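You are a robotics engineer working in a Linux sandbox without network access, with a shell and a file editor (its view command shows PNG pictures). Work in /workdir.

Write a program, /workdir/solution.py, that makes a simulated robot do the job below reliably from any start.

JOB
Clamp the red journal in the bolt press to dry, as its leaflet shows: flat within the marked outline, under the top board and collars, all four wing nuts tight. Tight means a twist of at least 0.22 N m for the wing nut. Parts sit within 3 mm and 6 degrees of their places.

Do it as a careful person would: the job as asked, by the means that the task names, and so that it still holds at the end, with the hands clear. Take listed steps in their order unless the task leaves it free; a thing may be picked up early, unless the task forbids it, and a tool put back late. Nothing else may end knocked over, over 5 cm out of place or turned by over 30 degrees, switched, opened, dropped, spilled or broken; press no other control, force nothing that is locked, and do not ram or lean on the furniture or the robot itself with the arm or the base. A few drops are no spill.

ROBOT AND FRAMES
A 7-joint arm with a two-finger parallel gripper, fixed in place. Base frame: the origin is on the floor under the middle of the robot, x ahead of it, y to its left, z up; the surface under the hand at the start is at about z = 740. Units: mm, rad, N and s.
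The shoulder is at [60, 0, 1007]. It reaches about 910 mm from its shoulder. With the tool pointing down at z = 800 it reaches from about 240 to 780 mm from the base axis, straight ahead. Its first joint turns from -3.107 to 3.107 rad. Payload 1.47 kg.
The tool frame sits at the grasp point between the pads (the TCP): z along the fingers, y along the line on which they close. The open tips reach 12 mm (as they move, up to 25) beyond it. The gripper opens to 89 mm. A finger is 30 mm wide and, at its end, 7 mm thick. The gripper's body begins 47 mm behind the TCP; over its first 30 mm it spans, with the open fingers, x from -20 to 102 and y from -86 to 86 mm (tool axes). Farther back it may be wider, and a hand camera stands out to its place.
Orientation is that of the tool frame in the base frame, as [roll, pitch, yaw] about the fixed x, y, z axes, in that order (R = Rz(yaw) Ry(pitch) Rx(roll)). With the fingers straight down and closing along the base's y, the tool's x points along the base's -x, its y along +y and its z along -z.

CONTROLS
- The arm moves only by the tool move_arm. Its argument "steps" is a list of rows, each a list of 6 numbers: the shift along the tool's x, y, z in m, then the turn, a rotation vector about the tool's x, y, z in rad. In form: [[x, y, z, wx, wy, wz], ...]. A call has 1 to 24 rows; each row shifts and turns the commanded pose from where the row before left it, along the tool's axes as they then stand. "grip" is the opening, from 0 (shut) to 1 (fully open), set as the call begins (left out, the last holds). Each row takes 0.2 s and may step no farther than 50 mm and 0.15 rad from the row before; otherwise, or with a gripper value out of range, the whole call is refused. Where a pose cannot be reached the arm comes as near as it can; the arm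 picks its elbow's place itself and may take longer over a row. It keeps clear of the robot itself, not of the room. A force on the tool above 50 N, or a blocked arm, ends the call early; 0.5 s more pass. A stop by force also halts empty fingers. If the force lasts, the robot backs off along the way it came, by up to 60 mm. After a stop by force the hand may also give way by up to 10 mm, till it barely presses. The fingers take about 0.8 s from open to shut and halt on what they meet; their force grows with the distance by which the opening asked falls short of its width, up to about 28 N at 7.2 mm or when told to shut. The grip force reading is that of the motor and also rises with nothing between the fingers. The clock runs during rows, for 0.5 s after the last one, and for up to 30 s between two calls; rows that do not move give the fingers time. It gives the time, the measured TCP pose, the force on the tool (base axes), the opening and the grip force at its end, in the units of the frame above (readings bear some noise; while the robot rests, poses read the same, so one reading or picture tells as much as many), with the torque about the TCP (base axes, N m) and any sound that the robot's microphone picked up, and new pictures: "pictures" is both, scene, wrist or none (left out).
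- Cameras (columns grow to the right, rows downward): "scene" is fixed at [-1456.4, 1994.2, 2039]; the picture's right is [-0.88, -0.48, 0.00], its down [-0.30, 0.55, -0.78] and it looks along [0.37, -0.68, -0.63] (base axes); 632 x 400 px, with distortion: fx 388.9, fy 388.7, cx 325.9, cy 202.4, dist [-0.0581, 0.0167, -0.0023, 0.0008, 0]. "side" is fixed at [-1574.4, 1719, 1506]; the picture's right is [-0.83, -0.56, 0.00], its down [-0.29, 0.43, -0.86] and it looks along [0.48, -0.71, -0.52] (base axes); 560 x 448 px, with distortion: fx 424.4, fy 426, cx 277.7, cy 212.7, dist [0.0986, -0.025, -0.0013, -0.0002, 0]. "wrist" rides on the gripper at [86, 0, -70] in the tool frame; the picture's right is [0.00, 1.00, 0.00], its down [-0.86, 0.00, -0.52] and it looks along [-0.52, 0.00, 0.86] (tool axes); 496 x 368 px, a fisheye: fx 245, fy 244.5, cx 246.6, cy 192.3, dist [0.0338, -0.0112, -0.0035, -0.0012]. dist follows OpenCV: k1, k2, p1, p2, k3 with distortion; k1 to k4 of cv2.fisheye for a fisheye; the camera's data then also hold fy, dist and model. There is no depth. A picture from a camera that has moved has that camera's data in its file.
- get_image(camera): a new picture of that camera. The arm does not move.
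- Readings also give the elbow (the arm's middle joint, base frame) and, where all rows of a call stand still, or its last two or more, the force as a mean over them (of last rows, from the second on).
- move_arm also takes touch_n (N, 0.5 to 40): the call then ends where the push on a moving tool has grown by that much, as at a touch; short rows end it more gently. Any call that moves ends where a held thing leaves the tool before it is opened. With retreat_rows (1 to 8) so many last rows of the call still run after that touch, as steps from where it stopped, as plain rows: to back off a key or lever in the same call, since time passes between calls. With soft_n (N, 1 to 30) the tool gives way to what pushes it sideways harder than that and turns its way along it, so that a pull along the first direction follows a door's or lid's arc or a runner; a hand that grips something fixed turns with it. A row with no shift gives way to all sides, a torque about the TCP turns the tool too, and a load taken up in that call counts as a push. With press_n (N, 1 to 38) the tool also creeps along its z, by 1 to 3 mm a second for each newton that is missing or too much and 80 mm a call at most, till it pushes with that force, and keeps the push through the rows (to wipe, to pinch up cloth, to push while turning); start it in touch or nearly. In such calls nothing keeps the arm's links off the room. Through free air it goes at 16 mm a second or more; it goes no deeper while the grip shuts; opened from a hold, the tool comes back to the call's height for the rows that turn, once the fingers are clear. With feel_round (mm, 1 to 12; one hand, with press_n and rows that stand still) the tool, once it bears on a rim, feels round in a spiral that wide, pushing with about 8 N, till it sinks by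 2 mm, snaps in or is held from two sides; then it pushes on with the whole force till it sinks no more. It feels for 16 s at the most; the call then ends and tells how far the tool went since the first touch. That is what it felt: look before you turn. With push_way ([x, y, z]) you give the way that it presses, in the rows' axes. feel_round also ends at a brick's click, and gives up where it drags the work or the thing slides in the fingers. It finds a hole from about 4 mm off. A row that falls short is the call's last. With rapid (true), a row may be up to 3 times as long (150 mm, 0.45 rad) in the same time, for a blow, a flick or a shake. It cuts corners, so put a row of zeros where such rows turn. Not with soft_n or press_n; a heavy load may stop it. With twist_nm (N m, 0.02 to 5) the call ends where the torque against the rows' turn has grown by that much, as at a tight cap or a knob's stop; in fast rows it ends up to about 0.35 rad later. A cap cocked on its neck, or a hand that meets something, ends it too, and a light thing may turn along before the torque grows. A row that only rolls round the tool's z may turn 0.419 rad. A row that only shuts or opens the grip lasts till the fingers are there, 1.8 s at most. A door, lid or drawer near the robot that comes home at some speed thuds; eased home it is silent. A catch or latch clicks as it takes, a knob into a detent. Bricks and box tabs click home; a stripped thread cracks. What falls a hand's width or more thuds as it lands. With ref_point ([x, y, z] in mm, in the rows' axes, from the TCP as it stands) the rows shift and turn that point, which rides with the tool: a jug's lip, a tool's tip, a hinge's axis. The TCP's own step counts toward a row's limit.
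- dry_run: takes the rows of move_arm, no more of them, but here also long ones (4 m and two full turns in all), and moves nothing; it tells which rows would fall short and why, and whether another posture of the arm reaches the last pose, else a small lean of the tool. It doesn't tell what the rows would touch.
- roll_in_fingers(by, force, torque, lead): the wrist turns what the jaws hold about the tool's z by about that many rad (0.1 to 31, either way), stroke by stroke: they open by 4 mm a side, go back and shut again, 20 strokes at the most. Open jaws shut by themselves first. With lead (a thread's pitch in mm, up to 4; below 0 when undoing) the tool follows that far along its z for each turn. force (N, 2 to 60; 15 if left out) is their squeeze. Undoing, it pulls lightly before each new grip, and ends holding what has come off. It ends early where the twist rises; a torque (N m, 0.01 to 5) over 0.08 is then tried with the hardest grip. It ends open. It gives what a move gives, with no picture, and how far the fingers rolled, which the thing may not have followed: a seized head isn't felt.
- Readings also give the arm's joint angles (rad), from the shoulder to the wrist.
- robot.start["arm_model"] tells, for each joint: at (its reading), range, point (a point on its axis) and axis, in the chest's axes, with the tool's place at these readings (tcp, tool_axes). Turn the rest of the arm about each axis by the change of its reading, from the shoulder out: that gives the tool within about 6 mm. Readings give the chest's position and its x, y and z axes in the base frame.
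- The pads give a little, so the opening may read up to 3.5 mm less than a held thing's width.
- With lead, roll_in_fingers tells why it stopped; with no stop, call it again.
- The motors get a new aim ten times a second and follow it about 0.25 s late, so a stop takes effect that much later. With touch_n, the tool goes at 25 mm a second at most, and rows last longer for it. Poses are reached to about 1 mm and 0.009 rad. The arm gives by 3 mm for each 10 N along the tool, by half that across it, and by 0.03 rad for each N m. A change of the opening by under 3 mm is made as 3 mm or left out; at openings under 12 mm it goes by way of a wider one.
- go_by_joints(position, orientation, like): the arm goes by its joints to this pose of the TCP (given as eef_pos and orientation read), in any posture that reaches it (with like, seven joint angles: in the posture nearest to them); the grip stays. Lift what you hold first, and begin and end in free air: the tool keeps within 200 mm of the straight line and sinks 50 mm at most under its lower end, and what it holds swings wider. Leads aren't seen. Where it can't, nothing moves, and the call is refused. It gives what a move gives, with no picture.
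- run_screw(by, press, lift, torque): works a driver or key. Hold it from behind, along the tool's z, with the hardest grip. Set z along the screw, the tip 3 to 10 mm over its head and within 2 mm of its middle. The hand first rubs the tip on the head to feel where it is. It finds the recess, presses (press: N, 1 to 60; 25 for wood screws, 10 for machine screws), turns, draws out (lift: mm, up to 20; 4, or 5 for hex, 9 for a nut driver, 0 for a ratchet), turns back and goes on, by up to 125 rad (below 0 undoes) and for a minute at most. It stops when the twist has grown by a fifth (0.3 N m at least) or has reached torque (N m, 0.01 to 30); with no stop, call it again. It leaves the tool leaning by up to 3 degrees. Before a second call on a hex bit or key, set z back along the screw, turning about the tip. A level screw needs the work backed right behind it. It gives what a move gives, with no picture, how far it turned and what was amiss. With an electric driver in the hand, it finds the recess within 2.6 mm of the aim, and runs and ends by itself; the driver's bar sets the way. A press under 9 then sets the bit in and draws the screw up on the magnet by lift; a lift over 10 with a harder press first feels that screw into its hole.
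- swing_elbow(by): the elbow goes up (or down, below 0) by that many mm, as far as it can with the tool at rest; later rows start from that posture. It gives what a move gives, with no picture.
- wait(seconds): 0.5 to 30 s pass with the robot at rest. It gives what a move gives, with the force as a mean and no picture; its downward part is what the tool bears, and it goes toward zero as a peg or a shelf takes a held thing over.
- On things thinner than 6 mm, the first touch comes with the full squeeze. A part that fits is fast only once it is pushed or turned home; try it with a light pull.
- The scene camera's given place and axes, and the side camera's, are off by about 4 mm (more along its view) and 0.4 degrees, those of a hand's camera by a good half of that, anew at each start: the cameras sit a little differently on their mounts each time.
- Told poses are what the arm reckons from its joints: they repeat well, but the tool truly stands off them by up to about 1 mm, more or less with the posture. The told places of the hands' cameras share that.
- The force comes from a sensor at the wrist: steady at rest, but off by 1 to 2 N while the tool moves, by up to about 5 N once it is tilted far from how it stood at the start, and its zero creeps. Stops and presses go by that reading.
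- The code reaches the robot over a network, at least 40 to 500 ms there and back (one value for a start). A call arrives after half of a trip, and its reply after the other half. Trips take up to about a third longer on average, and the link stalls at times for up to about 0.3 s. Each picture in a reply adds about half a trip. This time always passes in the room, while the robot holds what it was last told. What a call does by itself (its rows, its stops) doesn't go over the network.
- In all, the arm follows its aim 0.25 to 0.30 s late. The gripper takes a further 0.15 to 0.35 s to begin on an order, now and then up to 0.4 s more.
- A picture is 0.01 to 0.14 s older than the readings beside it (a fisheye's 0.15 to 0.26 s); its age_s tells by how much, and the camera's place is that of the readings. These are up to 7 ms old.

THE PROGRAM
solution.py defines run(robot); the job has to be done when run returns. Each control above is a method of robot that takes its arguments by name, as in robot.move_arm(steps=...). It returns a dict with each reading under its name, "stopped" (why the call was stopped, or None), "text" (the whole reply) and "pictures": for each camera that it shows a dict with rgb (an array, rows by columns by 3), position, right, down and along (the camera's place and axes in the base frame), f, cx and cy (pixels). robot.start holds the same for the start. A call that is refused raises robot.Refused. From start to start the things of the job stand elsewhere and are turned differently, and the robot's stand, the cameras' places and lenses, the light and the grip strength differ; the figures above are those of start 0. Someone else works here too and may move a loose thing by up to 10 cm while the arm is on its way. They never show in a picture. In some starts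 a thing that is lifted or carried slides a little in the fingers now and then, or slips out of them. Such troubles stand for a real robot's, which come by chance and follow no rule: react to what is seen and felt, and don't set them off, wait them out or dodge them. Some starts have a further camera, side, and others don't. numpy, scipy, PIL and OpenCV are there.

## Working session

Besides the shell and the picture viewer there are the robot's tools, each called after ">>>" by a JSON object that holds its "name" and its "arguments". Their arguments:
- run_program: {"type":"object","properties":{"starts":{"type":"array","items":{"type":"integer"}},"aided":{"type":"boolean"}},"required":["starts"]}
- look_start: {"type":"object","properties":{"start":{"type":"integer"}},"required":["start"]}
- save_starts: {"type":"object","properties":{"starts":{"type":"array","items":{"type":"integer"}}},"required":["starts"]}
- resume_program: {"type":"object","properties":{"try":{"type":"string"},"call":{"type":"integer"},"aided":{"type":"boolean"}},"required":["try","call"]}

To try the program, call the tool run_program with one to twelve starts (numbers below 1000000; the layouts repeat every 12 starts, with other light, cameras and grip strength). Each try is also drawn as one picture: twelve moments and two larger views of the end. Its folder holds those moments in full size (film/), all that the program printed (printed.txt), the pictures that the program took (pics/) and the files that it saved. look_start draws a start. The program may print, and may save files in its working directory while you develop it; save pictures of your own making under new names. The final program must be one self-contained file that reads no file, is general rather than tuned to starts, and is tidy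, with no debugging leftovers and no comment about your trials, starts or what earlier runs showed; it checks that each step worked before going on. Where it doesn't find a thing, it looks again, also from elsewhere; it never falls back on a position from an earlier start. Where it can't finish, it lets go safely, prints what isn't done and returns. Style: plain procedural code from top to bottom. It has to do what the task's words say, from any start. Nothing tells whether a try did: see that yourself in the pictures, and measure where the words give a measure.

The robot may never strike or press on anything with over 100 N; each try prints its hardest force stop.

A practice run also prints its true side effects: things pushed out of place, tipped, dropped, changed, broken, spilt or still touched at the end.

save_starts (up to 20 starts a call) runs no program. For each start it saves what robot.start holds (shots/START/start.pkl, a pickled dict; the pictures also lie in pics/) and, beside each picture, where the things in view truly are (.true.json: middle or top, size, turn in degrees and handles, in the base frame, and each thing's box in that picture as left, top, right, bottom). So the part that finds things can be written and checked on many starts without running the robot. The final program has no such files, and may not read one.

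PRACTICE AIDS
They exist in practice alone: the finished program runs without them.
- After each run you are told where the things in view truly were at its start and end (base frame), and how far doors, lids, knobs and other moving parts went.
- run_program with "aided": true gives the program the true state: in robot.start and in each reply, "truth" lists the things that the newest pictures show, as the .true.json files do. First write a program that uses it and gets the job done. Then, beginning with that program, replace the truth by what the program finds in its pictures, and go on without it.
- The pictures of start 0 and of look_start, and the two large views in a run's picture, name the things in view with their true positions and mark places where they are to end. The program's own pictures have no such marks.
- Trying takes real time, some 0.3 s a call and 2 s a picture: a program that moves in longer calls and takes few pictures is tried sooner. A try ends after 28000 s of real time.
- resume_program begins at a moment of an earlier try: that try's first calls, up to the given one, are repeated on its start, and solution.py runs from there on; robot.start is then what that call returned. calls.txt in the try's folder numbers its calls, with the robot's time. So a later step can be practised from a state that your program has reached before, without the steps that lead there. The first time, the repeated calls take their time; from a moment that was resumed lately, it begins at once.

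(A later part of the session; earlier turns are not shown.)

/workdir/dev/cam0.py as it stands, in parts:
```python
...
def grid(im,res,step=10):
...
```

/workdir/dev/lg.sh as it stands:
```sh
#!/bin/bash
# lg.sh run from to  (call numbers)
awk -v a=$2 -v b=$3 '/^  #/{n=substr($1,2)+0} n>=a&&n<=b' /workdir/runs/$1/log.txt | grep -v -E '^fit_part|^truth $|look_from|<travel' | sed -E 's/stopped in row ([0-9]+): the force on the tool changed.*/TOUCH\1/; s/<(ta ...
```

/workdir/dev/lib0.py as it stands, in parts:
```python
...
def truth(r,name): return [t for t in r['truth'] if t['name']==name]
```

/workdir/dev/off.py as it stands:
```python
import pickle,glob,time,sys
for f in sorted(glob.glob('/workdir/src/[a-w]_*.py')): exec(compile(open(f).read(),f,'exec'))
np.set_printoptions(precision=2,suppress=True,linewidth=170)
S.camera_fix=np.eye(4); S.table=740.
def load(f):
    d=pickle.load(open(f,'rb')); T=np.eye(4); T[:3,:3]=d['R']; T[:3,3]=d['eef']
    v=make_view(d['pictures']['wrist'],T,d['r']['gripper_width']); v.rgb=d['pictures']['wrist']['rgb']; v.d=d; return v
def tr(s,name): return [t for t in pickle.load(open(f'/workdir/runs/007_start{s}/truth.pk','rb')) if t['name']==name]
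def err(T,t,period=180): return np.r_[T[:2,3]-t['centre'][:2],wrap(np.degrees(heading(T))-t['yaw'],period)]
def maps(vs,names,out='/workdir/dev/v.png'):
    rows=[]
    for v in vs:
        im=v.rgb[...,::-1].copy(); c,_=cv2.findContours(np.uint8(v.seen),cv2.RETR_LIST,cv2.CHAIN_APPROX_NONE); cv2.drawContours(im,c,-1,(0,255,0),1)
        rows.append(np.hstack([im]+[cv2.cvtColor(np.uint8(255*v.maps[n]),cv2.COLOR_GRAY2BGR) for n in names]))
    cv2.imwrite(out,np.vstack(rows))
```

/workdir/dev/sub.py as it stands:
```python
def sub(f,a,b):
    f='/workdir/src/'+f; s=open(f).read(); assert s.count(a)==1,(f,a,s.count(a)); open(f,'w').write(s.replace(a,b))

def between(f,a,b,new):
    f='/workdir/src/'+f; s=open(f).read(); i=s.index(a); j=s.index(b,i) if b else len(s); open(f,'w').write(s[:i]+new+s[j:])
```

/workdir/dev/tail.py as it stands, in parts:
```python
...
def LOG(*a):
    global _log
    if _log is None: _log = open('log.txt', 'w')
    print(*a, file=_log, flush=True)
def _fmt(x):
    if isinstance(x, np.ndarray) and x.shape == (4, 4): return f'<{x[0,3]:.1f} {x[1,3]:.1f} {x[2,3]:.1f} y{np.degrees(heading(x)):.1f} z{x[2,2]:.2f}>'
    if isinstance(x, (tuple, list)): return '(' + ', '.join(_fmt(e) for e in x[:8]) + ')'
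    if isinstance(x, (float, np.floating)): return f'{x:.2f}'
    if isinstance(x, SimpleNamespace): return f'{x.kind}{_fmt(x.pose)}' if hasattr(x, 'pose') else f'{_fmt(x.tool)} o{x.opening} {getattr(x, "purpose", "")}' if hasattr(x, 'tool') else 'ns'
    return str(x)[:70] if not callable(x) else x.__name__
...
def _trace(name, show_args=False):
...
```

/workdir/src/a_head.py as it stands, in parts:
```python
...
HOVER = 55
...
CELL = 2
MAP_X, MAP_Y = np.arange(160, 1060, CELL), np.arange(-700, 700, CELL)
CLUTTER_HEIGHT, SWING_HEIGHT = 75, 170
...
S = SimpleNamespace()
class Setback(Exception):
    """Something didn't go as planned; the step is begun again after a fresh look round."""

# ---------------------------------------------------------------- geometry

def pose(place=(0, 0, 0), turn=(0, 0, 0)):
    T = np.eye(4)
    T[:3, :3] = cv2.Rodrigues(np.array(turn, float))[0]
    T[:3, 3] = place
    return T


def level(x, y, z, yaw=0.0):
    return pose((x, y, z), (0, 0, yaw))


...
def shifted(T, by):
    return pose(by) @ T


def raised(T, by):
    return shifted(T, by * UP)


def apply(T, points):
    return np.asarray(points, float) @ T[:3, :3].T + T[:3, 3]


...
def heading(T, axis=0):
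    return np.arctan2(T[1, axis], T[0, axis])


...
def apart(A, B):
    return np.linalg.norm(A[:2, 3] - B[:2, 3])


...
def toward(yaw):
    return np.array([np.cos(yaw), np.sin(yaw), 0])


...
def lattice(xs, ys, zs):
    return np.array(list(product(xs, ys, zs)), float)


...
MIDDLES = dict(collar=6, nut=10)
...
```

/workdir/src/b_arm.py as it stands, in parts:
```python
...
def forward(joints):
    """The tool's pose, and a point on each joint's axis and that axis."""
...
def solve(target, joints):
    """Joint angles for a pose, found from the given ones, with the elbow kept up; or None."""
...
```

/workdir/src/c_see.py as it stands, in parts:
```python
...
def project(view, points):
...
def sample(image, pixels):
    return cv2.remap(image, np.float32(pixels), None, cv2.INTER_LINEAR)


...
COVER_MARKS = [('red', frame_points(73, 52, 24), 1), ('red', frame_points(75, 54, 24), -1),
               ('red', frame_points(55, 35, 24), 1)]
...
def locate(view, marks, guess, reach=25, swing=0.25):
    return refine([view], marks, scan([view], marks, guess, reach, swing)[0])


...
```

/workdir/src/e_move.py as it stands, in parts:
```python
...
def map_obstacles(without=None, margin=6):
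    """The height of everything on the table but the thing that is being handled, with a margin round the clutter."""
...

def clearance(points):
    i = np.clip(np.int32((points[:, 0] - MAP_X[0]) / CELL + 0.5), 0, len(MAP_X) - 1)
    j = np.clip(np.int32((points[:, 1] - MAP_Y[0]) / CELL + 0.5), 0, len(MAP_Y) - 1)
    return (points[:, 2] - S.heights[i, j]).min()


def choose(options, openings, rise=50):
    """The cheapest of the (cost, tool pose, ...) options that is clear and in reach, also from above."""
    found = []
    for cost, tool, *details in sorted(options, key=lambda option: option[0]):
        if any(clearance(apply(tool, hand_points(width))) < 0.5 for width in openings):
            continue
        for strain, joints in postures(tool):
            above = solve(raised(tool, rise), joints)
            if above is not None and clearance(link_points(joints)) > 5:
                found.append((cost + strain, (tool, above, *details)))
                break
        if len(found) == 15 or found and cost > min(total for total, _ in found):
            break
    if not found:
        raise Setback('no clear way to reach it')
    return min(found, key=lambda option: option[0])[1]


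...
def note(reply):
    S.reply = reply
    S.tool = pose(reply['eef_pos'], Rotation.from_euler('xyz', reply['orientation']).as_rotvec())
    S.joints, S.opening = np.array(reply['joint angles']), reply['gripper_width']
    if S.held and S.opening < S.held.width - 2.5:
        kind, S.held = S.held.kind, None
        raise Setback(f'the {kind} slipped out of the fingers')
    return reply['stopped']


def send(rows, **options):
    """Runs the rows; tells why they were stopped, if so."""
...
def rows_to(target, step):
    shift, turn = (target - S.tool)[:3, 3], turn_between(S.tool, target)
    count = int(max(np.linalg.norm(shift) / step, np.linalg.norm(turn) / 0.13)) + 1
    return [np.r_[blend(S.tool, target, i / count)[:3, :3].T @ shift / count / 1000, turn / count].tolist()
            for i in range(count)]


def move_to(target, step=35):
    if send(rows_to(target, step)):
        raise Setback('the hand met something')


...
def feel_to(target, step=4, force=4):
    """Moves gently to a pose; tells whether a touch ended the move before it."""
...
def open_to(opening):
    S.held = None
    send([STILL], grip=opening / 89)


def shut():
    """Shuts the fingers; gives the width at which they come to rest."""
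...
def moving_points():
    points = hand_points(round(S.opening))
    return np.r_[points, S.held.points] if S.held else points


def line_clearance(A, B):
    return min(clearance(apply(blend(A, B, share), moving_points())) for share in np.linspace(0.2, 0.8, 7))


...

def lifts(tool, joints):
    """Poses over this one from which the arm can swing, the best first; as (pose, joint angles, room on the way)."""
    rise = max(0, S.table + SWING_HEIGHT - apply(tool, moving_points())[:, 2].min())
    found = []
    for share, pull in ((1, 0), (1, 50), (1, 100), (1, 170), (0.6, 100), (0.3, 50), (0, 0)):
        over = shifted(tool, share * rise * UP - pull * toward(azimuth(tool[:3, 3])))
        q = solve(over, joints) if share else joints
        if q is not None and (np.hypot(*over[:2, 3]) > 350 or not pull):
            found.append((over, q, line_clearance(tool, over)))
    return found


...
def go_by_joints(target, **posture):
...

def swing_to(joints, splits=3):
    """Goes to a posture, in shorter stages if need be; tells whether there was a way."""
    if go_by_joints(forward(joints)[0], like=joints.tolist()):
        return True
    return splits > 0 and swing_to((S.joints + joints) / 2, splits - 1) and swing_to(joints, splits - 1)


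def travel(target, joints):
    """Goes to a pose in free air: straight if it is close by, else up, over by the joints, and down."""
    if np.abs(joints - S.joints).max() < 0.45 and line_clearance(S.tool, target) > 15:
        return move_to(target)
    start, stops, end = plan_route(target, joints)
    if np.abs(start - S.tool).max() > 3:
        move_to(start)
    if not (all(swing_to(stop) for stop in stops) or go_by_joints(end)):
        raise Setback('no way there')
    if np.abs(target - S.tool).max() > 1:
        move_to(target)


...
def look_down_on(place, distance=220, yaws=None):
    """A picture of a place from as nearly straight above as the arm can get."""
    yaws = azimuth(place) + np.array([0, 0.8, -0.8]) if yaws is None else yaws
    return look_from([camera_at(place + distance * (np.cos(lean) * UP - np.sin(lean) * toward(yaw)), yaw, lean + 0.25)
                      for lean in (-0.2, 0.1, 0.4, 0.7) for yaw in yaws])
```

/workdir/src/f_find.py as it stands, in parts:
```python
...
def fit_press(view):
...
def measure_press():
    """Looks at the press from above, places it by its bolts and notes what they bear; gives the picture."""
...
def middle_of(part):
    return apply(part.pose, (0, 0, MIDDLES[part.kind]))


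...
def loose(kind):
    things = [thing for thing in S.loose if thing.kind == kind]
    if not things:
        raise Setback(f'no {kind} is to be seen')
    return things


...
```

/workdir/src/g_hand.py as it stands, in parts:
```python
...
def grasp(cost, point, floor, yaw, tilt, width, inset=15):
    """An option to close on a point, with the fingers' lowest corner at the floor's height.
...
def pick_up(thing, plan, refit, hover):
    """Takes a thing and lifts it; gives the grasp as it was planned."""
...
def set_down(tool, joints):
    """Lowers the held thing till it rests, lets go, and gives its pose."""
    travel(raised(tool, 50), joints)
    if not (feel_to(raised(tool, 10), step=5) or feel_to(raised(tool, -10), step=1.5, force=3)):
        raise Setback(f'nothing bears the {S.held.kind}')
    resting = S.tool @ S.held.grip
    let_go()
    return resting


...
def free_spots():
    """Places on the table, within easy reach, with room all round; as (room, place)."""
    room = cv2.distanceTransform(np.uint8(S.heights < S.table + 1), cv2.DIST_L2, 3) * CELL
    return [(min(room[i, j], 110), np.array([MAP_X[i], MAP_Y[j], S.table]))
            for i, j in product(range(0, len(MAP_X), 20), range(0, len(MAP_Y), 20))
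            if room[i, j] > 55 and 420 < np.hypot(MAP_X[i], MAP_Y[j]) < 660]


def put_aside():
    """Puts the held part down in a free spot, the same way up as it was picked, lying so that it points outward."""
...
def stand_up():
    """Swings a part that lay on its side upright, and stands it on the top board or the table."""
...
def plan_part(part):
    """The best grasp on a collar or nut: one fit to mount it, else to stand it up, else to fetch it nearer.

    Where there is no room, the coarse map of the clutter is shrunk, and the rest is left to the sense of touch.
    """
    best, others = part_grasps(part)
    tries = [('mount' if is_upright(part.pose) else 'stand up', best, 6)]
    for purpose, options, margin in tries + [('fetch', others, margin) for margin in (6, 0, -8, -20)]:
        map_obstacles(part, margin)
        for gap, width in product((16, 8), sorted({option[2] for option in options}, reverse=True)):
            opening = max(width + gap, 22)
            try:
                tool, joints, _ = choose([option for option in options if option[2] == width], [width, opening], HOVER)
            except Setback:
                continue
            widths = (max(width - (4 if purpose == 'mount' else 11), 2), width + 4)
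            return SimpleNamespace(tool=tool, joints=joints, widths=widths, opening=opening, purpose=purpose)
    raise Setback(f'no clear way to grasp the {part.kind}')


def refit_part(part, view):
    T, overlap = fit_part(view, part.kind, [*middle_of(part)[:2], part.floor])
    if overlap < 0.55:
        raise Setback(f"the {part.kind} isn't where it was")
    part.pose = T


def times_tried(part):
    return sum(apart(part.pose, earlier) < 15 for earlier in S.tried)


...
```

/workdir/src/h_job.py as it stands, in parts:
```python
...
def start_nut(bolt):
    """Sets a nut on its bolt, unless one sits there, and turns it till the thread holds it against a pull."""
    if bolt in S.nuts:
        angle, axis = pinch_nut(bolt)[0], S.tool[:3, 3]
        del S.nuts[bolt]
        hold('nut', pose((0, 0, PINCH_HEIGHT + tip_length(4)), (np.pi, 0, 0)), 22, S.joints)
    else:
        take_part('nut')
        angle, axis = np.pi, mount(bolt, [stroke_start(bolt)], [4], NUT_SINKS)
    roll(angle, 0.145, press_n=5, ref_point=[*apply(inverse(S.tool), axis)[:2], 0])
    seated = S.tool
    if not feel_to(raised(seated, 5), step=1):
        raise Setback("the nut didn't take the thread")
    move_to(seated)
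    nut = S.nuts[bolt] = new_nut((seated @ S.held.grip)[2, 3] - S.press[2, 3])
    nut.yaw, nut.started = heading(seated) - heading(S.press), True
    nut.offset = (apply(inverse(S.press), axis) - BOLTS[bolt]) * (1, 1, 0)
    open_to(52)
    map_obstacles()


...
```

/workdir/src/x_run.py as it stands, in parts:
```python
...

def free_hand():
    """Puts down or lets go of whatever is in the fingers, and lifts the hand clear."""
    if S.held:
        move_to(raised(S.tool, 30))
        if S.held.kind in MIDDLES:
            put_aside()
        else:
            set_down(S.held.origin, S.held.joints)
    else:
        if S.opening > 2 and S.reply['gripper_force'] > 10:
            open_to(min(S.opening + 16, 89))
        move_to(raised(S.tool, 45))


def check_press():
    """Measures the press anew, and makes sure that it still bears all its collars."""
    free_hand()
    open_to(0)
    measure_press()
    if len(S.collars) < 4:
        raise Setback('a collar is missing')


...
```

```bash
cd /workdir; cat > /tmp/e.py <<'E'
exec(open('/workdir/dev/sub.py').read())
sub('a_head.py','''# ---------------------------------------------------------------- geometry
''','''class NoGrasp(Setback):
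    """A part lies too hemmed in for the fingers to get round it."""


# ---------------------------------------------------------------- geometry
''')
between('e_move.py','def clearance(points):','def choose(','''def map_at(grid, points):
    i = np.clip(np.int32((points[:, 0] - MAP_X[0]) / CELL + 0.5), 0, len(MAP_X) - 1)
    j = np.clip(np.int32((points[:, 1] - MAP_Y[0]) / CELL + 0.5), 0, len(MAP_Y) - 1)
    return grid[i, j]


def clearance(points):
    return (points[:, 2] - map_at(S.heights, points)).min()


def room_on(floor):
    """How far each cell of a level surface lies from its edges and from what stands on it."""
    return cv2.distanceTransform(np.uint8(np.abs(S.heights - floor) < 1), cv2.DIST_L2, 3) * CELL


''')
sub('e_move.py','''        kind, S.held = S.held.kind, None
        raise Setback(f'the {kind} slipped out of the fingers')
''','''        raise Setback(f'the {S.held.kind} slipped in the fingers')
''')
between('e_move.py','def swing_to(','def travel(','''def swing_to(joints, splits=3):
    """Goes to a posture, in stages if it is refused or so low that it mustn't sag; tells whether there was a way."""
    target = forward(joints)[0]
    safe = max(map(rise_to_swing, (S.tool, target))) < 10 or np.abs(joints - S.joints).max() < 0.8
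    if safe and go_by_joints(target, like=joints.tolist()):
        return True
    return splits > 0 and swing_to((S.joints + joints) / 2, splits - 1) and swing_to(joints, splits - 1)


''')
sub('e_move.py','''def lifts(tool, joints):''','''def rise_to_swing(tool):
    return max(0, S.table + SWING_HEIGHT - apply(tool, moving_points())[:, 2].min())


def lifts(tool, joints):''')
sub('e_move.py','''    rise = max(0, S.table + SWING_HEIGHT - apply(tool, moving_points())[:, 2].min())
    found = []
''','''    rise, found = rise_to_swing(tool), []
''')
sub('g_hand.py','''    if not (feel_to(raised(tool, 10), step=5) or feel_to(raised(tool, -10), step=1.5, force=3)):
''','''    touched = feel_to(raised(tool, 10), step=5)
    S.held.width = 0
    if not (touched or feel_to(raised(tool, -20), step=1.2, force=3)):
''')
sub('g_hand.py','''"""Lowers the held thing till it rests, lets go, and gives its pose."""''','''"""Lowers the held thing till it rests, however it shifts in the fingers then; lets go, and gives its pose."""''')
sub('g_hand.py','''    room = cv2.distanceTransform(np.uint8(S.heights < S.table + 1), cv2.DIST_L2, 3) * CELL
''','''    room = room_on(S.table)
''')
sub('g_hand.py',"raise Setback(f'no clear way to grasp the {part.kind}')","raise NoGrasp(f'no clear way to grasp the {part.kind}')")
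between('g_hand.py','def times_tried(','@@END@@','') if False else None
s=open('/workdir/src/g_hand.py').read()
s=s[:s.index('def times_tried(')]+'''def drag_clear(part):
    """Draws a part toward open room, with the shut fingertips pressed on its top."""
    open_to(0)
    refit_part(part, look_down_on(middle_of(part), 170))
    map_obstacles(part, -8)
    top, room = np.r_[apply(part.pose, (0, 0, 6))[:2], part.floor + 11], room_on(part.floor)

    def drawback(way):
        along = np.minimum(map_at(room, np.linspace(top, top + way, 8)), 40)
        return (abs(np.hypot(*(top + way)[:2]) - 520) / 8 - along[-1] - along.mean() - along[2:].min()) / 20

    ways = sorted((length * toward(yaw) for length in (20, 35, 50) for yaw in np.arange(16) * np.pi / 8), key=drawback)
    leans = [(0, 15), (0, 3), (0.3, 0), (-0.3, 0), (0.6, 0), (0.9, 0)]
    options = [(drawback(way) + abs(tilt), grasp(0, top, top[2], yaw, tilt, 0, inset)[1], way)
               for way, (tilt, inset), yaw in product(ways[:6], leans, np.arange(16) * np.pi / 8)]
    tool, joints, way = choose([(cost, tool, way) for cost, tool, way in options
                                if line_clearance(tool, shifted(tool, 1.25 * way)) > 0], [0], HOVER)
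    map_obstacles()
    travel(raised(tool, HOVER), joints)
    if not feel_to(raised(tool, -7), step=2, force=3) or S.tool[2, 3] > tool[2, 3] + 17:
        raise Setback(f"the fingers didn't come down on the {part.kind}")
    send(rows_to(shifted(S.tool, way), 3), press_n=4, push_way=(-S.tool[2, :3]).tolist())
    move_to(raised(S.tool, HOVER))
    part.pose = shifted(part.pose, way)
    refit_part(part, look_down_on(middle_of(part), 170))


def times_tried(part):
    return sum(apart(part.pose, earlier) < 15 for earlier in S.tried)


def take_part(kind):
    """Ends with a collar or nut held upright in an upright hand."""
    part = min(loose(kind), key=lambda part: apart(part.pose, S.press) + 200 * times_tried(part))
    S.tried.append(part.pose)
    if times_tried(part) % 3 == 0:
        drag_clear(part)
    for _ in range(6):
        try:
            purpose = pick_up(part, plan_part, refit_part, HOVER).purpose
        except NoGrasp:
            drag_clear(part)
            continue
        if purpose == 'mount':
            return
        if purpose == 'stand up':
            stand_up()
        else:
            put_aside()
        part = S.loose[-1]
    raise Setback(f"the {kind} won't stand upright")


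'''
open('/workdir/src/g_hand.py','w').write(s)
sub('h_job.py','feel_to(raised(seated, 5), step=1)','feel_to(raised(seated, 10), step=1)')
between('x_run.py','def free_hand():','def check_press','''def free_hand():
    """Puts down whatever is still in the fingers, or lets go of it if it is fast, and lifts the hand clear."""
    if S.held:
        S.held.width = 0
        if shut() > 2 and not feel_to(raised(S.tool, 30), force=6):
            return put_aside() if S.held.kind in MIDDLES else set_down(S.held.origin, S.held.joints)
    S.held = None
    if S.opening > 2 and S.reply['gripper_force'] > 10:
        open_to(min(S.opening + 16, 89))
    move_to(raised(S.tool, 45))


''')
E
cat dev/sub.py; python3 /tmp/e.py
cat >> dev/tail.py <<'E'
_pr = plan_route
def plan_route(target, joints):
    start, stops, end = _pr(target, joints)
    first = solve(start, S.joints); q = [S.joints if first is None else first, *stops]
    room = [line_clearance(S.tool, start), *map(swing_clearance, q, q[1:]), line_clearance(target, end)]
    if min(room) < 3: LOG('TIGHT ROUTE', np.array(room), _fmt(start), _fmt(end))
    return start, stops, end
_trace('drag_clear', True)
E
cat > dev/resume.py <<'E'
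_begin = begin
def begin(robot):
    import glob
    s = int(RUN.split('start')[1]) % 12
    st = _pk.load(open(f'/workdir/shots/{s}/start.pkl', 'rb')); now = robot.start
    robot.start = st; _begin(robot); note(now); S.surveys = 3
    fs = [f for f in sorted(glob.glob(f'/workdir/runs/{RUN}/v*.pkl')) if int(f.split('/')[-1][1:5]) <= CALL]
    d = _pk.load(open(fs[-1], 'rb'))
    S.camera_fix, S.press, S.table, S.collars, S.board_on, S.nuts = d['fix'], d['press'], d['table'], d['collars'], d['board_on'], d.get('nuts', {})
    S.journal_in = S.board_on; S.calibrated = True
    r = [t for t in _pk.load(open(f'/workdir/runs/007_start{s}/truth.pk', 'rb')) if t['name'] == 'book rest'][0]
    S.rest = level(*r['centre'][:2], 748, np.radians(r['yaw'] + 90))
E
cat > dev/rz.sh <<'E'
#!/bin/bash
# rz.sh run call [extra]: build for resume_program
cd /workdir; (echo "RUN, CALL = '$1', $2"; cat dev/resume.py $3) > /tmp/rz.py; dev/mk.sh /tmp/rz.py
E
chmod +x dev/rz.sh; dev/rz.sh 018_start11 745; tail -3 runs/018_start11/calls.txt; sed -n 743,746p runs/018_start11/calls.txt | cut -c1-150; grep -n "#745 " runs/018_start11/log.txt | cut -c1-120
```

```text
def sub(f,a,b):
    f='/workdir/src/'+f; s=open(f).read(); assert s.count(a)==1,(f,a,s.count(a)); open(f,'w').write(s.replace(a,b))

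def between(f,a,b,new):
    f='/workdir/src/'+f; s=open(f).read(); i=s.index(a); j=s.index(b,i) if b else len(s); open(f,'w').write(s[:i]+new+s[j:])
890 1705.2 s move_arm
891 1706.3 s move_arm
892 1708.2 s move_arm
743 1448.7 s move_arm
744 1450.8 s go_by_joints
745 1451.9 s move_arm
746 1453.8 s go_by_joints
1125:  #745 1442.2 look<look<look_from n1  [503.0, -185.9, 932.6] y17.6 F[-0.4, -0.1, -0.6] Tz-0.02 w0.0/23  
```

```bash
cd /workdir; dev/rz.sh 018_start11 900
```

```text
(no output)
```

>>> {"name": "resume_program", "arguments": {"try": "018_start11", "call": 892, "aided": true}}

```text
start 11: the program ran to its end; ended at 2643 s after 446 calls; force stops 0; side effects: none; picture: runs/019_start11/film.png
truly, at the start (base frame, mm): bolt press middle [540.0, -170.0, 790.0], turned -90.0 degrees; red journal middle [550.0, 7.0, 801.0], turned -179.0 degrees; top board middle [616.0, -395.0, 762.0], turned -163.0 degrees; black collar middle [399.0, -163.0, 746.0], turned -82.0 degrees; black collar middle [442.0, 33.0, 746.0], turned -44.0 degrees; black collar middle [375.0, 5.0, 746.0], turned 67.0 degrees; black collar middle [657.0, -79.0, 746.0], turned 42.0 degrees; wing nut middle [728.0, 166.0, 748.0], turned -44.0 degrees; wing nut middle [636.0, 87.0, 748.0], turned 73.0 degrees; wing nut middle [699.0, 89.0, 748.0], turned -158.0 degrees; book rest middle [550.0, 7.0, 760.0], turned -89.0 degrees
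truly, at the end (base frame, mm): bolt press middle [539.0, -169.0, 790.0], turned -90.0 degrees; red journal middle [538.0, -169.0, 786.0], turned 90.0 degrees; top board middle [540.0, -168.0, 820.0], turned -90.0 degrees; black collar middle [587.0, -264.0, 820.0], turned -74.0 degrees; black collar middle [490.0, -262.0, 820.0], turned -79.0 degrees; black collar middle [588.0, -76.0, 820.0], turned 55.0 degrees; black collar middle [492.0, -75.0, 820.0], turned 61.0 degrees; wing nut middle [490.0, -263.0, 837.0], turned -136.0 degrees; wing nut middle [587.0, -76.0, 837.0], turned -110.0 degrees; wing nut middle [491.0, -75.0, 837.0], turned -113.0 degrees; wing nut middle [586.0, -264.0, 837.0], turned 49.0 degrees; book rest middle [550.0, 7.0, 760.0], turned -89.0 degrees; press leaflet middle [882.0, -170.0, 873.0], turned -90.0 degrees; brass rule middle [595.0, -580.0, 756.0], turned 0.0 degrees
The journal is clamped and all four wing nuts are tight.
```

```bash
cd /workdir; dev/lg.sh 019_start11 20 75 200 | grep -v -E "nuts \{" | sed -E 's/truth.*\| (nut \[4[0-6].*)/truth \1/' | cut -c1-180; grep -c TIGHT runs/019_start11/log.txt; grep TIGHT runs/019_start11/log.txt | head
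```

```text
  #20 1732.0 open_to<check_press n1 (grip=0.00) [508.0, -185.7, 978.3] y25.2 F[0.2, -0.3, -1.0] Tz-0.02 w0.0/22  
truth press [539.0, -170.0, 790.0] -90 t0 | journal [538.0, -169.0, 786.0] 90 t180 | board [541.0, -168.0, 820.0] -90 t0 | collar [490.0, -262.0, 820.0] -79 t0 | nut [490.0, -263.0
bolts <543.7 -172.1 773.2 y-91.0 z1.00> -> (<539.5 -171.2 773.2 y-90.6 z1.00>, 0.73)
bolts <539.5 -171.2 773.2 y-90.6 z1.00> -> (<539.6 -171.2 773.2 y-90.6 z1.00>, 0.73)
plan_part  -> <502.8 -120.1 839.7 y-57.6 z-1.00> o57 stand up
  #23 1736.8 open_to<hover_over n1 (grip=0.64) [501.8, -185.5, 933.3] y16.9 F[0.1, 0.0, -0.9] Tz-0.03 w56.8/0  
  #24 1739.5 go_by_joints<swing_to<<genexpr> n0  [502.8, -119.7, 931.3] y-57.6 F[0.1, 0.3, -1.1] Tz-0.02 w56.8/0 q[-0.42  0.    0.16  2.15  0.01  0.99  0.74] 
  #26 1741.8 look<look<hover_over n1  [502.5, -120.5, 894.6] y-57.6 F[0.4, 0.2, -0.8] Tz-0.03 w56.8/0  
truth press [539.0, -170.0, 790.0] -90 t0 | journal [538.0, -169.0, 786.0] 90 t180 | board [541.0, -168.0, 820.0] -90 t0 | collar [589.0, -76.0, 820.0] 55 t0 | collar [493.0, -75.0
plan_part  -> <502.0 -121.5 839.7 y-57.0 z-1.00> o57 stand up
  #27 1743.6 settle_at<pick_up n2  [502.6, -121.2, 869.3] y-57.0 F[0.1, -0.1, -0.8] Tz-0.03 w56.8/0  
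  #28 1744.8 settle_at<pick_up n2  [501.7, -121.7, 871.0] y-57.0 F[0.4, 0.1, -1.0] Tz-0.03 w56.8/0  
  #29 1747.3 feel_to<pick_up n8 (touch_n=4) [501.5, -121.9, 838.8] y-57.0 F[0.1, 0.0, -0.8] Tz-0.01 w56.8/0  
  #30 1749.1 feel_to<pick_up n7 (touch_n=3) [502.0, -122.2, 835.6] y-57.0 F[-0.1, -0.2, -0.1] Tz-0.02 w56.8/0  TOUCH5
  #31 1750.7 feel_to<pick_up n5 (touch_n=3) [502.1, -122.1, 835.5] y-57.0 F[-0.1, 0.2, -0.2] Tz-0.02 w56.8/0  TOUCH4
  #32 1752.0 settle_at<pick_up n2  [502.3, -121.1, 837.7] y-56.5 F[0.0, 0.1, -0.7] Tz-0.03 w56.8/0  
  #33 1753.2 settle_at<pick_up n2  [501.4, -122.2, 838.5] y-57.0 F[0.2, -0.2, -0.8] Tz-0.03 w56.8/0  
  #34 1755.4 shut<pick_up n1 (grip=0.00) [501.7, -122.1, 838.7] y-57.0 F[0.0, 0.0, 2.1] Tz-0.02 w40.0/27  
  #35 1757.1 move_to<pick_up n4  [501.0, -121.7, 883.1] y-57.0 F[0.1, 0.1, -1.2] Tz-0.03 w40.0/27  
REFUSED go_by_joints it found no way there; nothing moved [-0.85 -0.22 -0.01  2.84  1.81  1.23 -2.63] [-0.41 -0.01  0.14  2.13  0.    1.02  0.72]
  #38 1765.0 go_by_joints<swing_to<swing_to n0  [471.1, -104.8, 918.3] y-43.6 F[0.1, 0.0, -0.6] Tz-0.01 w40.0/28 q[-0.43 -0.04  0.09  2.22  0.23  1.04  0.3 ] 
  #39 1766.6 go_by_joints<swing_to<swing_to n0  [450.3, -87.4, 905.5] y-30.1 F[0.2, 0.2, -0.5] Tz-0.01 w40.0/27 q[-0.45 -0.06  0.04  2.31  0.45  1.07 -0.11] 
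  #40 1768.1 go_by_joints<swing_to<swing_to n0  [438.6, -71.4, 901.1] y-19.6 F[0.1, -0.1, -1.2] Tz-0.01 w40.0/28 q[-0.47 -0.09 -0.02  2.4   0.67  1.09 -0.53] 
  #41 1769.6 go_by_joints<swing_to<swing_to n0  [435.2, -62.1, 903.2] y-14.4 F[-0.3, 0.1, -0.9] Tz-0.06 w40.0/27 q[-0.61 -0.12  0.04  2.49  0.9   1.12 -0.95] 
  #42 1771.2 go_by_joints<swing_to<swing_to n0  [437.0, -62.1, 910.9] y-13.7 F[-0.3, 0.1, -0.7] Tz-0.06 w40.0/27 q[-0.61 -0.14 -0.03  2.58  1.13  1.15 -1.37] 
  #43 1772.7 go_by_joints<swing_to<swing_to n0  [440.4, -73.2, 919.6] y-16.0 F[-0.1, 0.1, -1.0] Tz-0.06 w40.0/28 q[-0.62 -0.17 -0.09  2.67  1.35  1.16 -1.78] 
  #44 1774.2 go_by_joints<swing_to<swing_to n0  [441.9, -95.6, 929.4] y-15.3 F[-0.3, 0.0, -1.1] Tz-0.08 w40.0/27 q[-0.73 -0.2  -0.06  2.75  1.57  1.19 -2.2 ] 
  #45 1775.8 go_by_joints<swing_to<swing_to n0  [436.9, -129.2, 936.4] y18.4 F[-0.4, 0.1, -1.1] Tz-0.08 w40.0/28 q[-0.83 -0.22 -0.04  2.84  1.8   1.22 -2.62] 
  #47 1779.7 feel_to<set_down<stand_up n9 (touch_n=4) [484.3, -145.3, 849.7] y21.1 F[-0.3, 0.1, -0.9] Tz-0.08 w40.0/28  
  #48 1782.4 feel_to<set_down<stand_up n24 (touch_n=3) [484.5, -145.5, 839.6] y21.6 F[-0.1, 0.0, 0.6] Tz-0.08 w15.7/14  stopped in row 10: the held thing left the tool; the command
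  #49 1783.7 feel_to<set_down<stand_up n17 (touch_n=3) [484.5, -145.5, 839.6] y21.3 F[-0.2, 0.0, -0.2] Tz-0.05 w15.7/28  TOUCH3
  #50 1786.0 open_to<let_go<set_down n1 (grip=0.64) [484.5, -145.5, 839.6] y21.3 F[0.1, 0.1, -0.8] Tz-0.05 w57.1/0  
  #51 1787.4 move_to<let_go<set_down n3  [484.3, -144.7, 884.4] y21.3 F[-0.4, 0.0, -0.9] Tz-0.08 w57.1/0  
plan_part  -> <496.3 -141.5 853.5 y92.6 z-1.00> o22 mount
  #52 1789.0 open_to<hover_over n1 (grip=0.25) [484.1, -145.6, 884.3] y21.3 F[-0.3, 0.2, -1.0] Tz-0.11 w22.3/0  
  #54 1793.4 go_by_joints<swing_to<<genexpr> n0  [449.4, -125.8, 935.3] y92.5 F[-0.2, 0.2, -1.1] Tz-0.03 w22.3/0 q[-0.4  -0.16  0.09  2.31  0.02  0.99 -1.94] 
  #56 1795.8 look<look<hover_over n1  [495.5, -141.6, 907.8] y92.4 F[0.0, 0.0, -0.7] Tz-0.03 w22.3/0  
truth press [539.0, -170.0, 790.0] -90 t0 | journal [538.0, -169.0, 786.0] 90 t180 | board [541.0, -168.0, 820.0] -90 t0 | collar [493.0, -75.0, 820.0] 61 t0 | nut [481.0, -147.0, 
plan_part  -> <470.4 -136.8 839.7 y79.2 z-1.00> o57 stand up
  #57 1798.2 open_to<hover_over n1 (grip=0.64) [495.5, -141.6, 907.8] y92.4 F[-0.1, 0.0, -0.7] Tz-0.03 w57.1/0  
  #59 1800.5 look<look<hover_over n1  [470.8, -137.0, 894.7] y79.5 F[0.1, 0.2, -1.0] Tz-0.03 w57.1/0  
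truth press [539.0, -170.0, 790.0] -90 t0 | journal [538.0, -169.0, 786.0] 90 t180 | board [541.0, -168.0, 820.0] -90 t0 | collar [493.0, -75.0, 820.0] 61 t0 | nut [481.0, -147.0, 
plan_part  -> <482.0 -148.4 853.5 y2.1 z-1.00> o22 mount
  #60 1802.7 open_to<hover_over n1 (grip=0.25) [470.8, -137.0, 894.7] y79.5 F[-0.1, 0.2, -0.9] Tz-0.03 w22.3/0  
  #62 1806.6 go_by_joints<swing_to<<genexpr> n0  [482.4, -148.3, 935.3] y1.8 F[-0.3, 0.4, -0.6] Tz-0.02 w22.3/0 q[-0.43 -0.04  0.09  2.18  0.01  1.   -0.37] 
  #64 1808.7 look<look<hover_over n1  [481.2, -148.5, 908.3] y2.5 F[0.0, 0.1, -0.8] Tz-0.02 w22.3/0  
truth press [539.0, -170.0, 790.0] -90 t0 | journal [538.0, -169.0, 786.0] 90 t180 | board [541.0, -168.0, 820.0] -90 t0 | collar [493.0, -75.0, 820.0] 61 t0 | nut [481.0, -147.0, 
plan_part  -> <481.5 -148.6 853.5 y2.5 z-1.00> o22 mount
  #65 1810.4 settle_at<pick_up n2  [481.0, -148.7, 883.4] y2.5 F[-0.1, 0.1, -0.7] Tz-0.03 w22.3/0  
  #66 1811.7 settle_at<pick_up n2  [482.2, -148.6, 883.2] y2.5 F[0.0, 0.1, -0.7] Tz-0.02 w22.3/0  
  #67 1814.1 feel_to<pick_up n8 (touch_n=4) [481.0, -148.6, 853.4] y2.5 F[0.1, -0.1, -0.7] Tz-0.02 w22.3/0  
  #68 1815.4 settle_at<pick_up n2  [481.8, -148.7, 853.8] y2.5 F[0.0, 0.1, -0.5] Tz-0.02 w22.3/0  
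  #69 1816.8 shut<pick_up n1 (grip=0.00) [481.7, -148.6, 853.6] y2.5 F[-0.1, 0.1, -0.7] Tz-0.02 w4.1/26  
  #70 1818.5 move_to<pick_up n4  [481.1, -148.9, 899.3] y2.5 F[-0.5, 0.1, -0.9] Tz-0.03 w4.1/26  
  #72 1822.2 go_by_joints<swing_to<<genexpr> n0  [588.4, -77.2, 949.3] y81.5 F[-0.2, 0.1, -0.8] Tz-0.02 w4.1/26 q[-0.19  0.23  0.05  1.81 -0.02  1.11 -1.56] 
  #74 1824.4 look<look<check_bolt n1  [588.7, -77.5, 919.6] y81.9 F[-0.1, 0.0, -0.8] Tz-0.03 w4.1/26  
truth press [539.0, -170.0, 790.0] -90 t0 | journal [538.0, -169.0, 786.0] 90 t180 | board [541.0, -168.0, 820.0] -90 t0 | collar [589.0, -76.0, 820.0] 55 t0 | collar [493.0, -75.0
bolts <539.6 -171.2 773.2 y-90.6 z1.00> -> (<540.0 -169.9 773.2 y-90.6 z1.00>, 0.88)
check_bolt (3) -> [0.4  1.35 0.  ]
  #75 1826.0 settle_at<slip_over_bolts<mount n3  [589.2, -76.9, 885.5] y81.3 F[0.0, -0.1, -0.7] Tz-0.02 w4.1/26  
0
```

```bash
cd /workdir; for r in 019_start11 018_start11 018_start3 017_start0; do ls -l --time-style=full-iso runs/$r | awk '{print $7}' | sort | sed -n '2p;$p' | cut -c1-8 | tr '\n' ' '; echo $r; done; ls -l --time-style=full-iso solution.py; ls -ld --time-style=full-iso runs/01[6-9]_start11 runs/017_start0; du -sh runs; df -h /workdir | tail -1
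```

```text
00:00:00 01:39:31 019_start11
00:00:00 23:57:54 018_start11
00:00:00 23:59:55 018_start3
00:00:00 23:31:02 017_start0
-rw-r--r-- 1 agent agent 69850 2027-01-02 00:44:19.884364986 +0000 solution.py
drwxr-xr-x 4 agent agent  4096 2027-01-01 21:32:43.359532449 +0000 runs/016_start11
drwxr-xr-x 4 agent agent  4096 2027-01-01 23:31:02.263831869 +0000 runs/017_start0
drwxr-xr-x 4 agent agent 12288 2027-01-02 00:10:04.495930660 +0000 runs/018_start11
drwxr-xr-x 4 agent agent  4096 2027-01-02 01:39:31.932157050 +0000 runs/019_start11
2.6G	runs
/dev/vda        252G  4.0G   78G   5% /
```

```bash
cd /workdir; cat > dev/jr.py <<'E'
import sys,glob,re,pickle,numpy as np
for d in sorted(glob.glob(f'/workdir/runs/{sys.argv[1]}_start*')):
    out=[];last=None
    for f in sorted(glob.glob(d+'/v*.pkl')):
        P=pickle.load(open(f,'rb')); T={t['name']:t for t in P['truth'] or []}
        if 'bolt press' in T and 'red journal' in T and T['red journal']['centre'][2]<790:
            p,j=T['bolt press'],T['red journal']; o=(int(j['centre'][0]-p['centre'][0]),int(j['centre'][1]-p['centre'][1]),int((j['yaw']-p['yaw']+90)%180-90))
            if o!=last: out.append(f"{f.split('/v')[-1][:4]}{'B' if P['board_on'] else ''}{o}".replace(' ',''))
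            last=o
    L=open(d+'/log.txt').read().split('\n'); k=[i for i,l in enumerate(L) if l.startswith('plan_board')][0]
    pr=[l for l in L[:k] if l.startswith('bolts')][-1].split('-> (<')[1].split(); jo=[l for l in L[:k] if l.startswith('locate')][-1].split('-> (<')[1].split()
    print(d[-11:],'seen',round(float(jo[0])-float(pr[0]),1),round(float(jo[1])-float(pr[1]),1),'yaw',pr[3],jo[3],'pushes',sum(l.startswith('push_j') for l in L),' '.join(out)[:150])
E
python3 dev/jr.py '01[78]'; python3 - <<'E'
import pickle
P=pickle.load(open('/workdir/runs/018_start3/'+sorted(f for f in __import__('os').listdir('/workdir/runs/018_start3') if 'measure_press' in f)[1],'rb'))
for t in P['truth']:
    if t['name'] in('bolt press','red journal'): print(t)
E
```

```text
/017_start0 seen 0.5 -0.7 yaw y12.0 y12.3 pushes 2 0061(-1,-1,0) 0083(1,0,0) 0279B(1,-1,0) 0365B(1,0,0) 0480B(0,0,0) 0711B(1,0,0)
/017_start1 seen 0.6 0.5 yaw y-89.1 y-88.7 pushes 1 0068(1,2,0) 0108(0,2,0) 0624B(0,1,0)
/017_start2 seen -1.0 0.6 yaw y16.5 y16.5 pushes 1 0063(-1,0,0) 0071(-2,2,1) 0242B(-1,2,1) 0331B(-1,2,0) 0424B(-1,1,1) 0851B(-1,2,0)
/017_start5 seen 0.0 -1.0 yaw y-79.7 y-79.4 pushes 2 0061(1,-2,0) 0108B(-1,-1,1) 0598B(0,-1,0) 0812B(0,-1,1)
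/017_start7 seen 1.1 0.0 yaw y19.2 y19.4 pushes 2 0063(-1,-1,0) 0071(-1,1,0) 0082(1,2,0) 0392B(0,1,1) 0493B(1,1,0)
/017_start9 seen 1.0 0.2 yaw y11.1 y10.9 pushes 3 0061(-1,-2,0) 0069(-1,-1,0) 0077(-2,1,0) 0088(1,1,0) 0314B(1,2,0) 0502B(1,1,0)
018_start10 seen -0.3 -0.1 yaw y53.9 y53.6 pushes 3 0062(-2,1,-1) 0070(-1,0,0) 0092(-1,1,0) 0228B(0,1,0) 0274B(-2,-2,0) 0358B(-1,-1,-1) 0452B(-1,-1,0) 0523B(0,-1,0) 0757B(0,-2,0) 0799B(0,-1,0) 0955B(1,-
018_start11 seen -0.7 0.1 yaw y-90.0 y-89.8 pushes 2 0061(2,1,1) 0069(0,1,1) 0105B(-1,1,0)
/018_start3 seen -0.4 0.4 yaw y7.8 y8.2 pushes 4 0063(-3,0,1) 0074(0,0,1) 0098(0,1,1) 0647B(0,2,1)
/018_start4 seen -0.7 -0.4 yaw y3.3 y2.8 pushes 2 0076(0,0,0)
/018_start6 seen -0.7 0.6 yaw y88.4 y88.4 pushes 4 0067(3,2,1) 0107(-1,1,0) 0373B(-1,2,0) 0465B(-2,2,0) 0558B(-1,1,0)
/018_start8 seen 0.5 1.2 yaw y55.6 y55.6 pushes 3 0064(2,0,-1) 0072(2,1,-1) 0080(1,1,-1) 0091(0,2,0) 0365B(1,2,1) 0498B(0,2,0)
{'name': 'bolt press', 'centre': [539.0, -161.0, 790.0], 'size': [224.0, 136.0, 99.0], 'yaw': -173.0, 'tilt': 0, 'foot_top_z': [740.0, 839.0]}
{'name': 'red journal', 'centre': [539.0, -161.0, 786.0], 'size': [148.0, 106.0, 24.0], 'yaw': -172.0, 'tilt': 0, 'foot_top_z': [774.0, 798.0]}
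```

```bash
cd /workdir; cat > dev/t28.py <<'E'
exec(open('/workdir/dev/off.py').read())
rows=[];ims=[]
for d in sorted(glob.glob('/workdir/runs/01[678]_start*')):
    fs=[f for f in sorted(glob.glob(d+'/v*measure_press.pkl'))]
    for f in fs:
        v=load(f); P=v.d
        if P['board_on']: break
        T={t['name']:t for t in P['truth']}
        if T['red journal']['centre'][2]>790: continue
        S.camera_fix,S.press,S.table,S.board_on,S.collars,S.nuts=P['fix'],P['press'],P['table'],False,set(),{}
        p0=S.press; fit_press(v); j,sc=locate(v,COVER_MARKS,S.press,50,0.6)
        rows.append(np.r_[err(p0,T['bolt press']),err(S.press,T['bolt press']),err(j,T['red journal']),np.degrees(heading(v.camera,0))]); last=(v,S.press,j,S.camera_fix)
    print(d[-11:],np.round(rows[-1],1)); ims.append(last)
print(np.mean(rows,0),np.std(rows,0))
out=[]
for v,p,j,fix in ims[-4:]:
    S.camera_fix=fix
    px=project(v,apply(p,lattice(np.arange(-110,110,.3),np.arange(-66,66,.3),[0])).reshape(-1,440,3))
    im=sample(v.rgb,px)[...,::-1]; out.append(np.ascontiguousarray(im.transpose(1,0,2)))
cv2.imwrite('/tmp/a.png',np.vstack([np.hstack(out[:2]),np.hstack(out[2:])]))
E
python3 dev/t28.py
```

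```text
/016_start0 [-1.3  0.5 -0.2 -1.4  0.4 -0.1 -2.2  0.7 -0.1 11.6]Traceback (most recent call last):
  File "/workdir/dev/t28.py", line 9, in <module>
    if T['red journal']['centre'][2]>790: continue
       ~^^^^^^^^^^^^^^^
KeyError: 'red journal'
```

View /tmp/a.png

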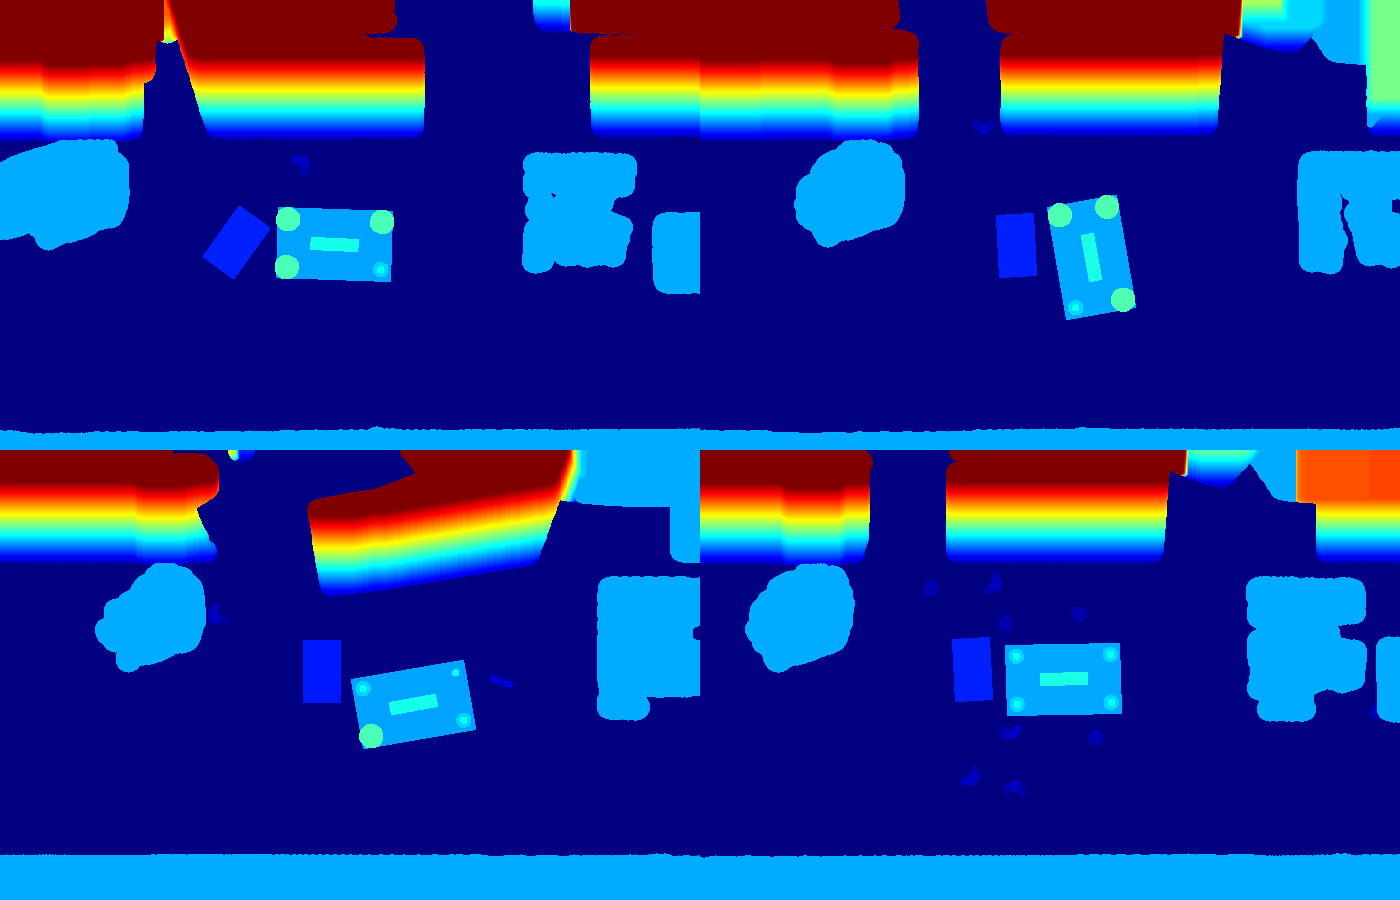

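```bash
cd /workdir; sed -i "s/if T\['red journal'\]/if 'red journal' not in T or T['red journal']/" dev/t28.py; sed -i 's/01\[678\]/01[78]/' dev/t28.py; python3 dev/t28.py
```

```text
/017_start0 [-1.3  0.3 -0.1 -1.1  0.4 -0.  -2.   0.1  0.3 -5.1]
/017_start1 [   0.9   -0.3   -0.1    1.    -0.3   -0.1    1.5   -1.7    0.2 -106.2]
/017_start2 [  -1.     1.3    0.5   -1.     1.4    0.5   -0.    -0.    -0.5 -146.2]
/017_start5 [ -0.8  -1.1   0.4  -0.6  -0.6   0.3   0.4  -0.9   0.  -62.2]
/017_start7 [   0.5    1.6    0.2    0.7    1.3    0.2    0.8   -0.7    0.4 -144. ]
/017_start9 [   1.     0.8    0.1    0.7    0.9    0.1    0.7    0.1   -0.1 -152.1]
018_start10 [  -1.2   -0.3   -0.1   -1.3   -0.2   -0.1   -0.6   -1.3   -0.4 -108.7]
018_start11 [  0.3  -0.8  -0.    0.2  -1.    0.    0.9  -2.   -0.3 -72.9]
/018_start3 [   0.3   -1.1    0.8    0.2   -1.4    0.8   -0.2   -2.     0.2 -154.8]
/018_start4 [  -0.3   -1.3    0.3    0.6   -1.1    0.3    0.    -1.7   -0.3 -159.5]
/018_start6 [  0.9   1.6   0.4   1.    1.8   0.4   1.3   1.4   0.4 -74.5]
/018_start8 [   2.     0.3   -0.3    2.2    0.    -0.4    2.7   -0.8   -0.4 -107.1]
[   0.22   -0.12    0.13    0.22    0.05    0.14    0.19   -0.87    0.11 -117.32] [ 1.05  0.92  0.36  1.06  0.92  0.34  1.25  0.91  0.33 40.15]
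```

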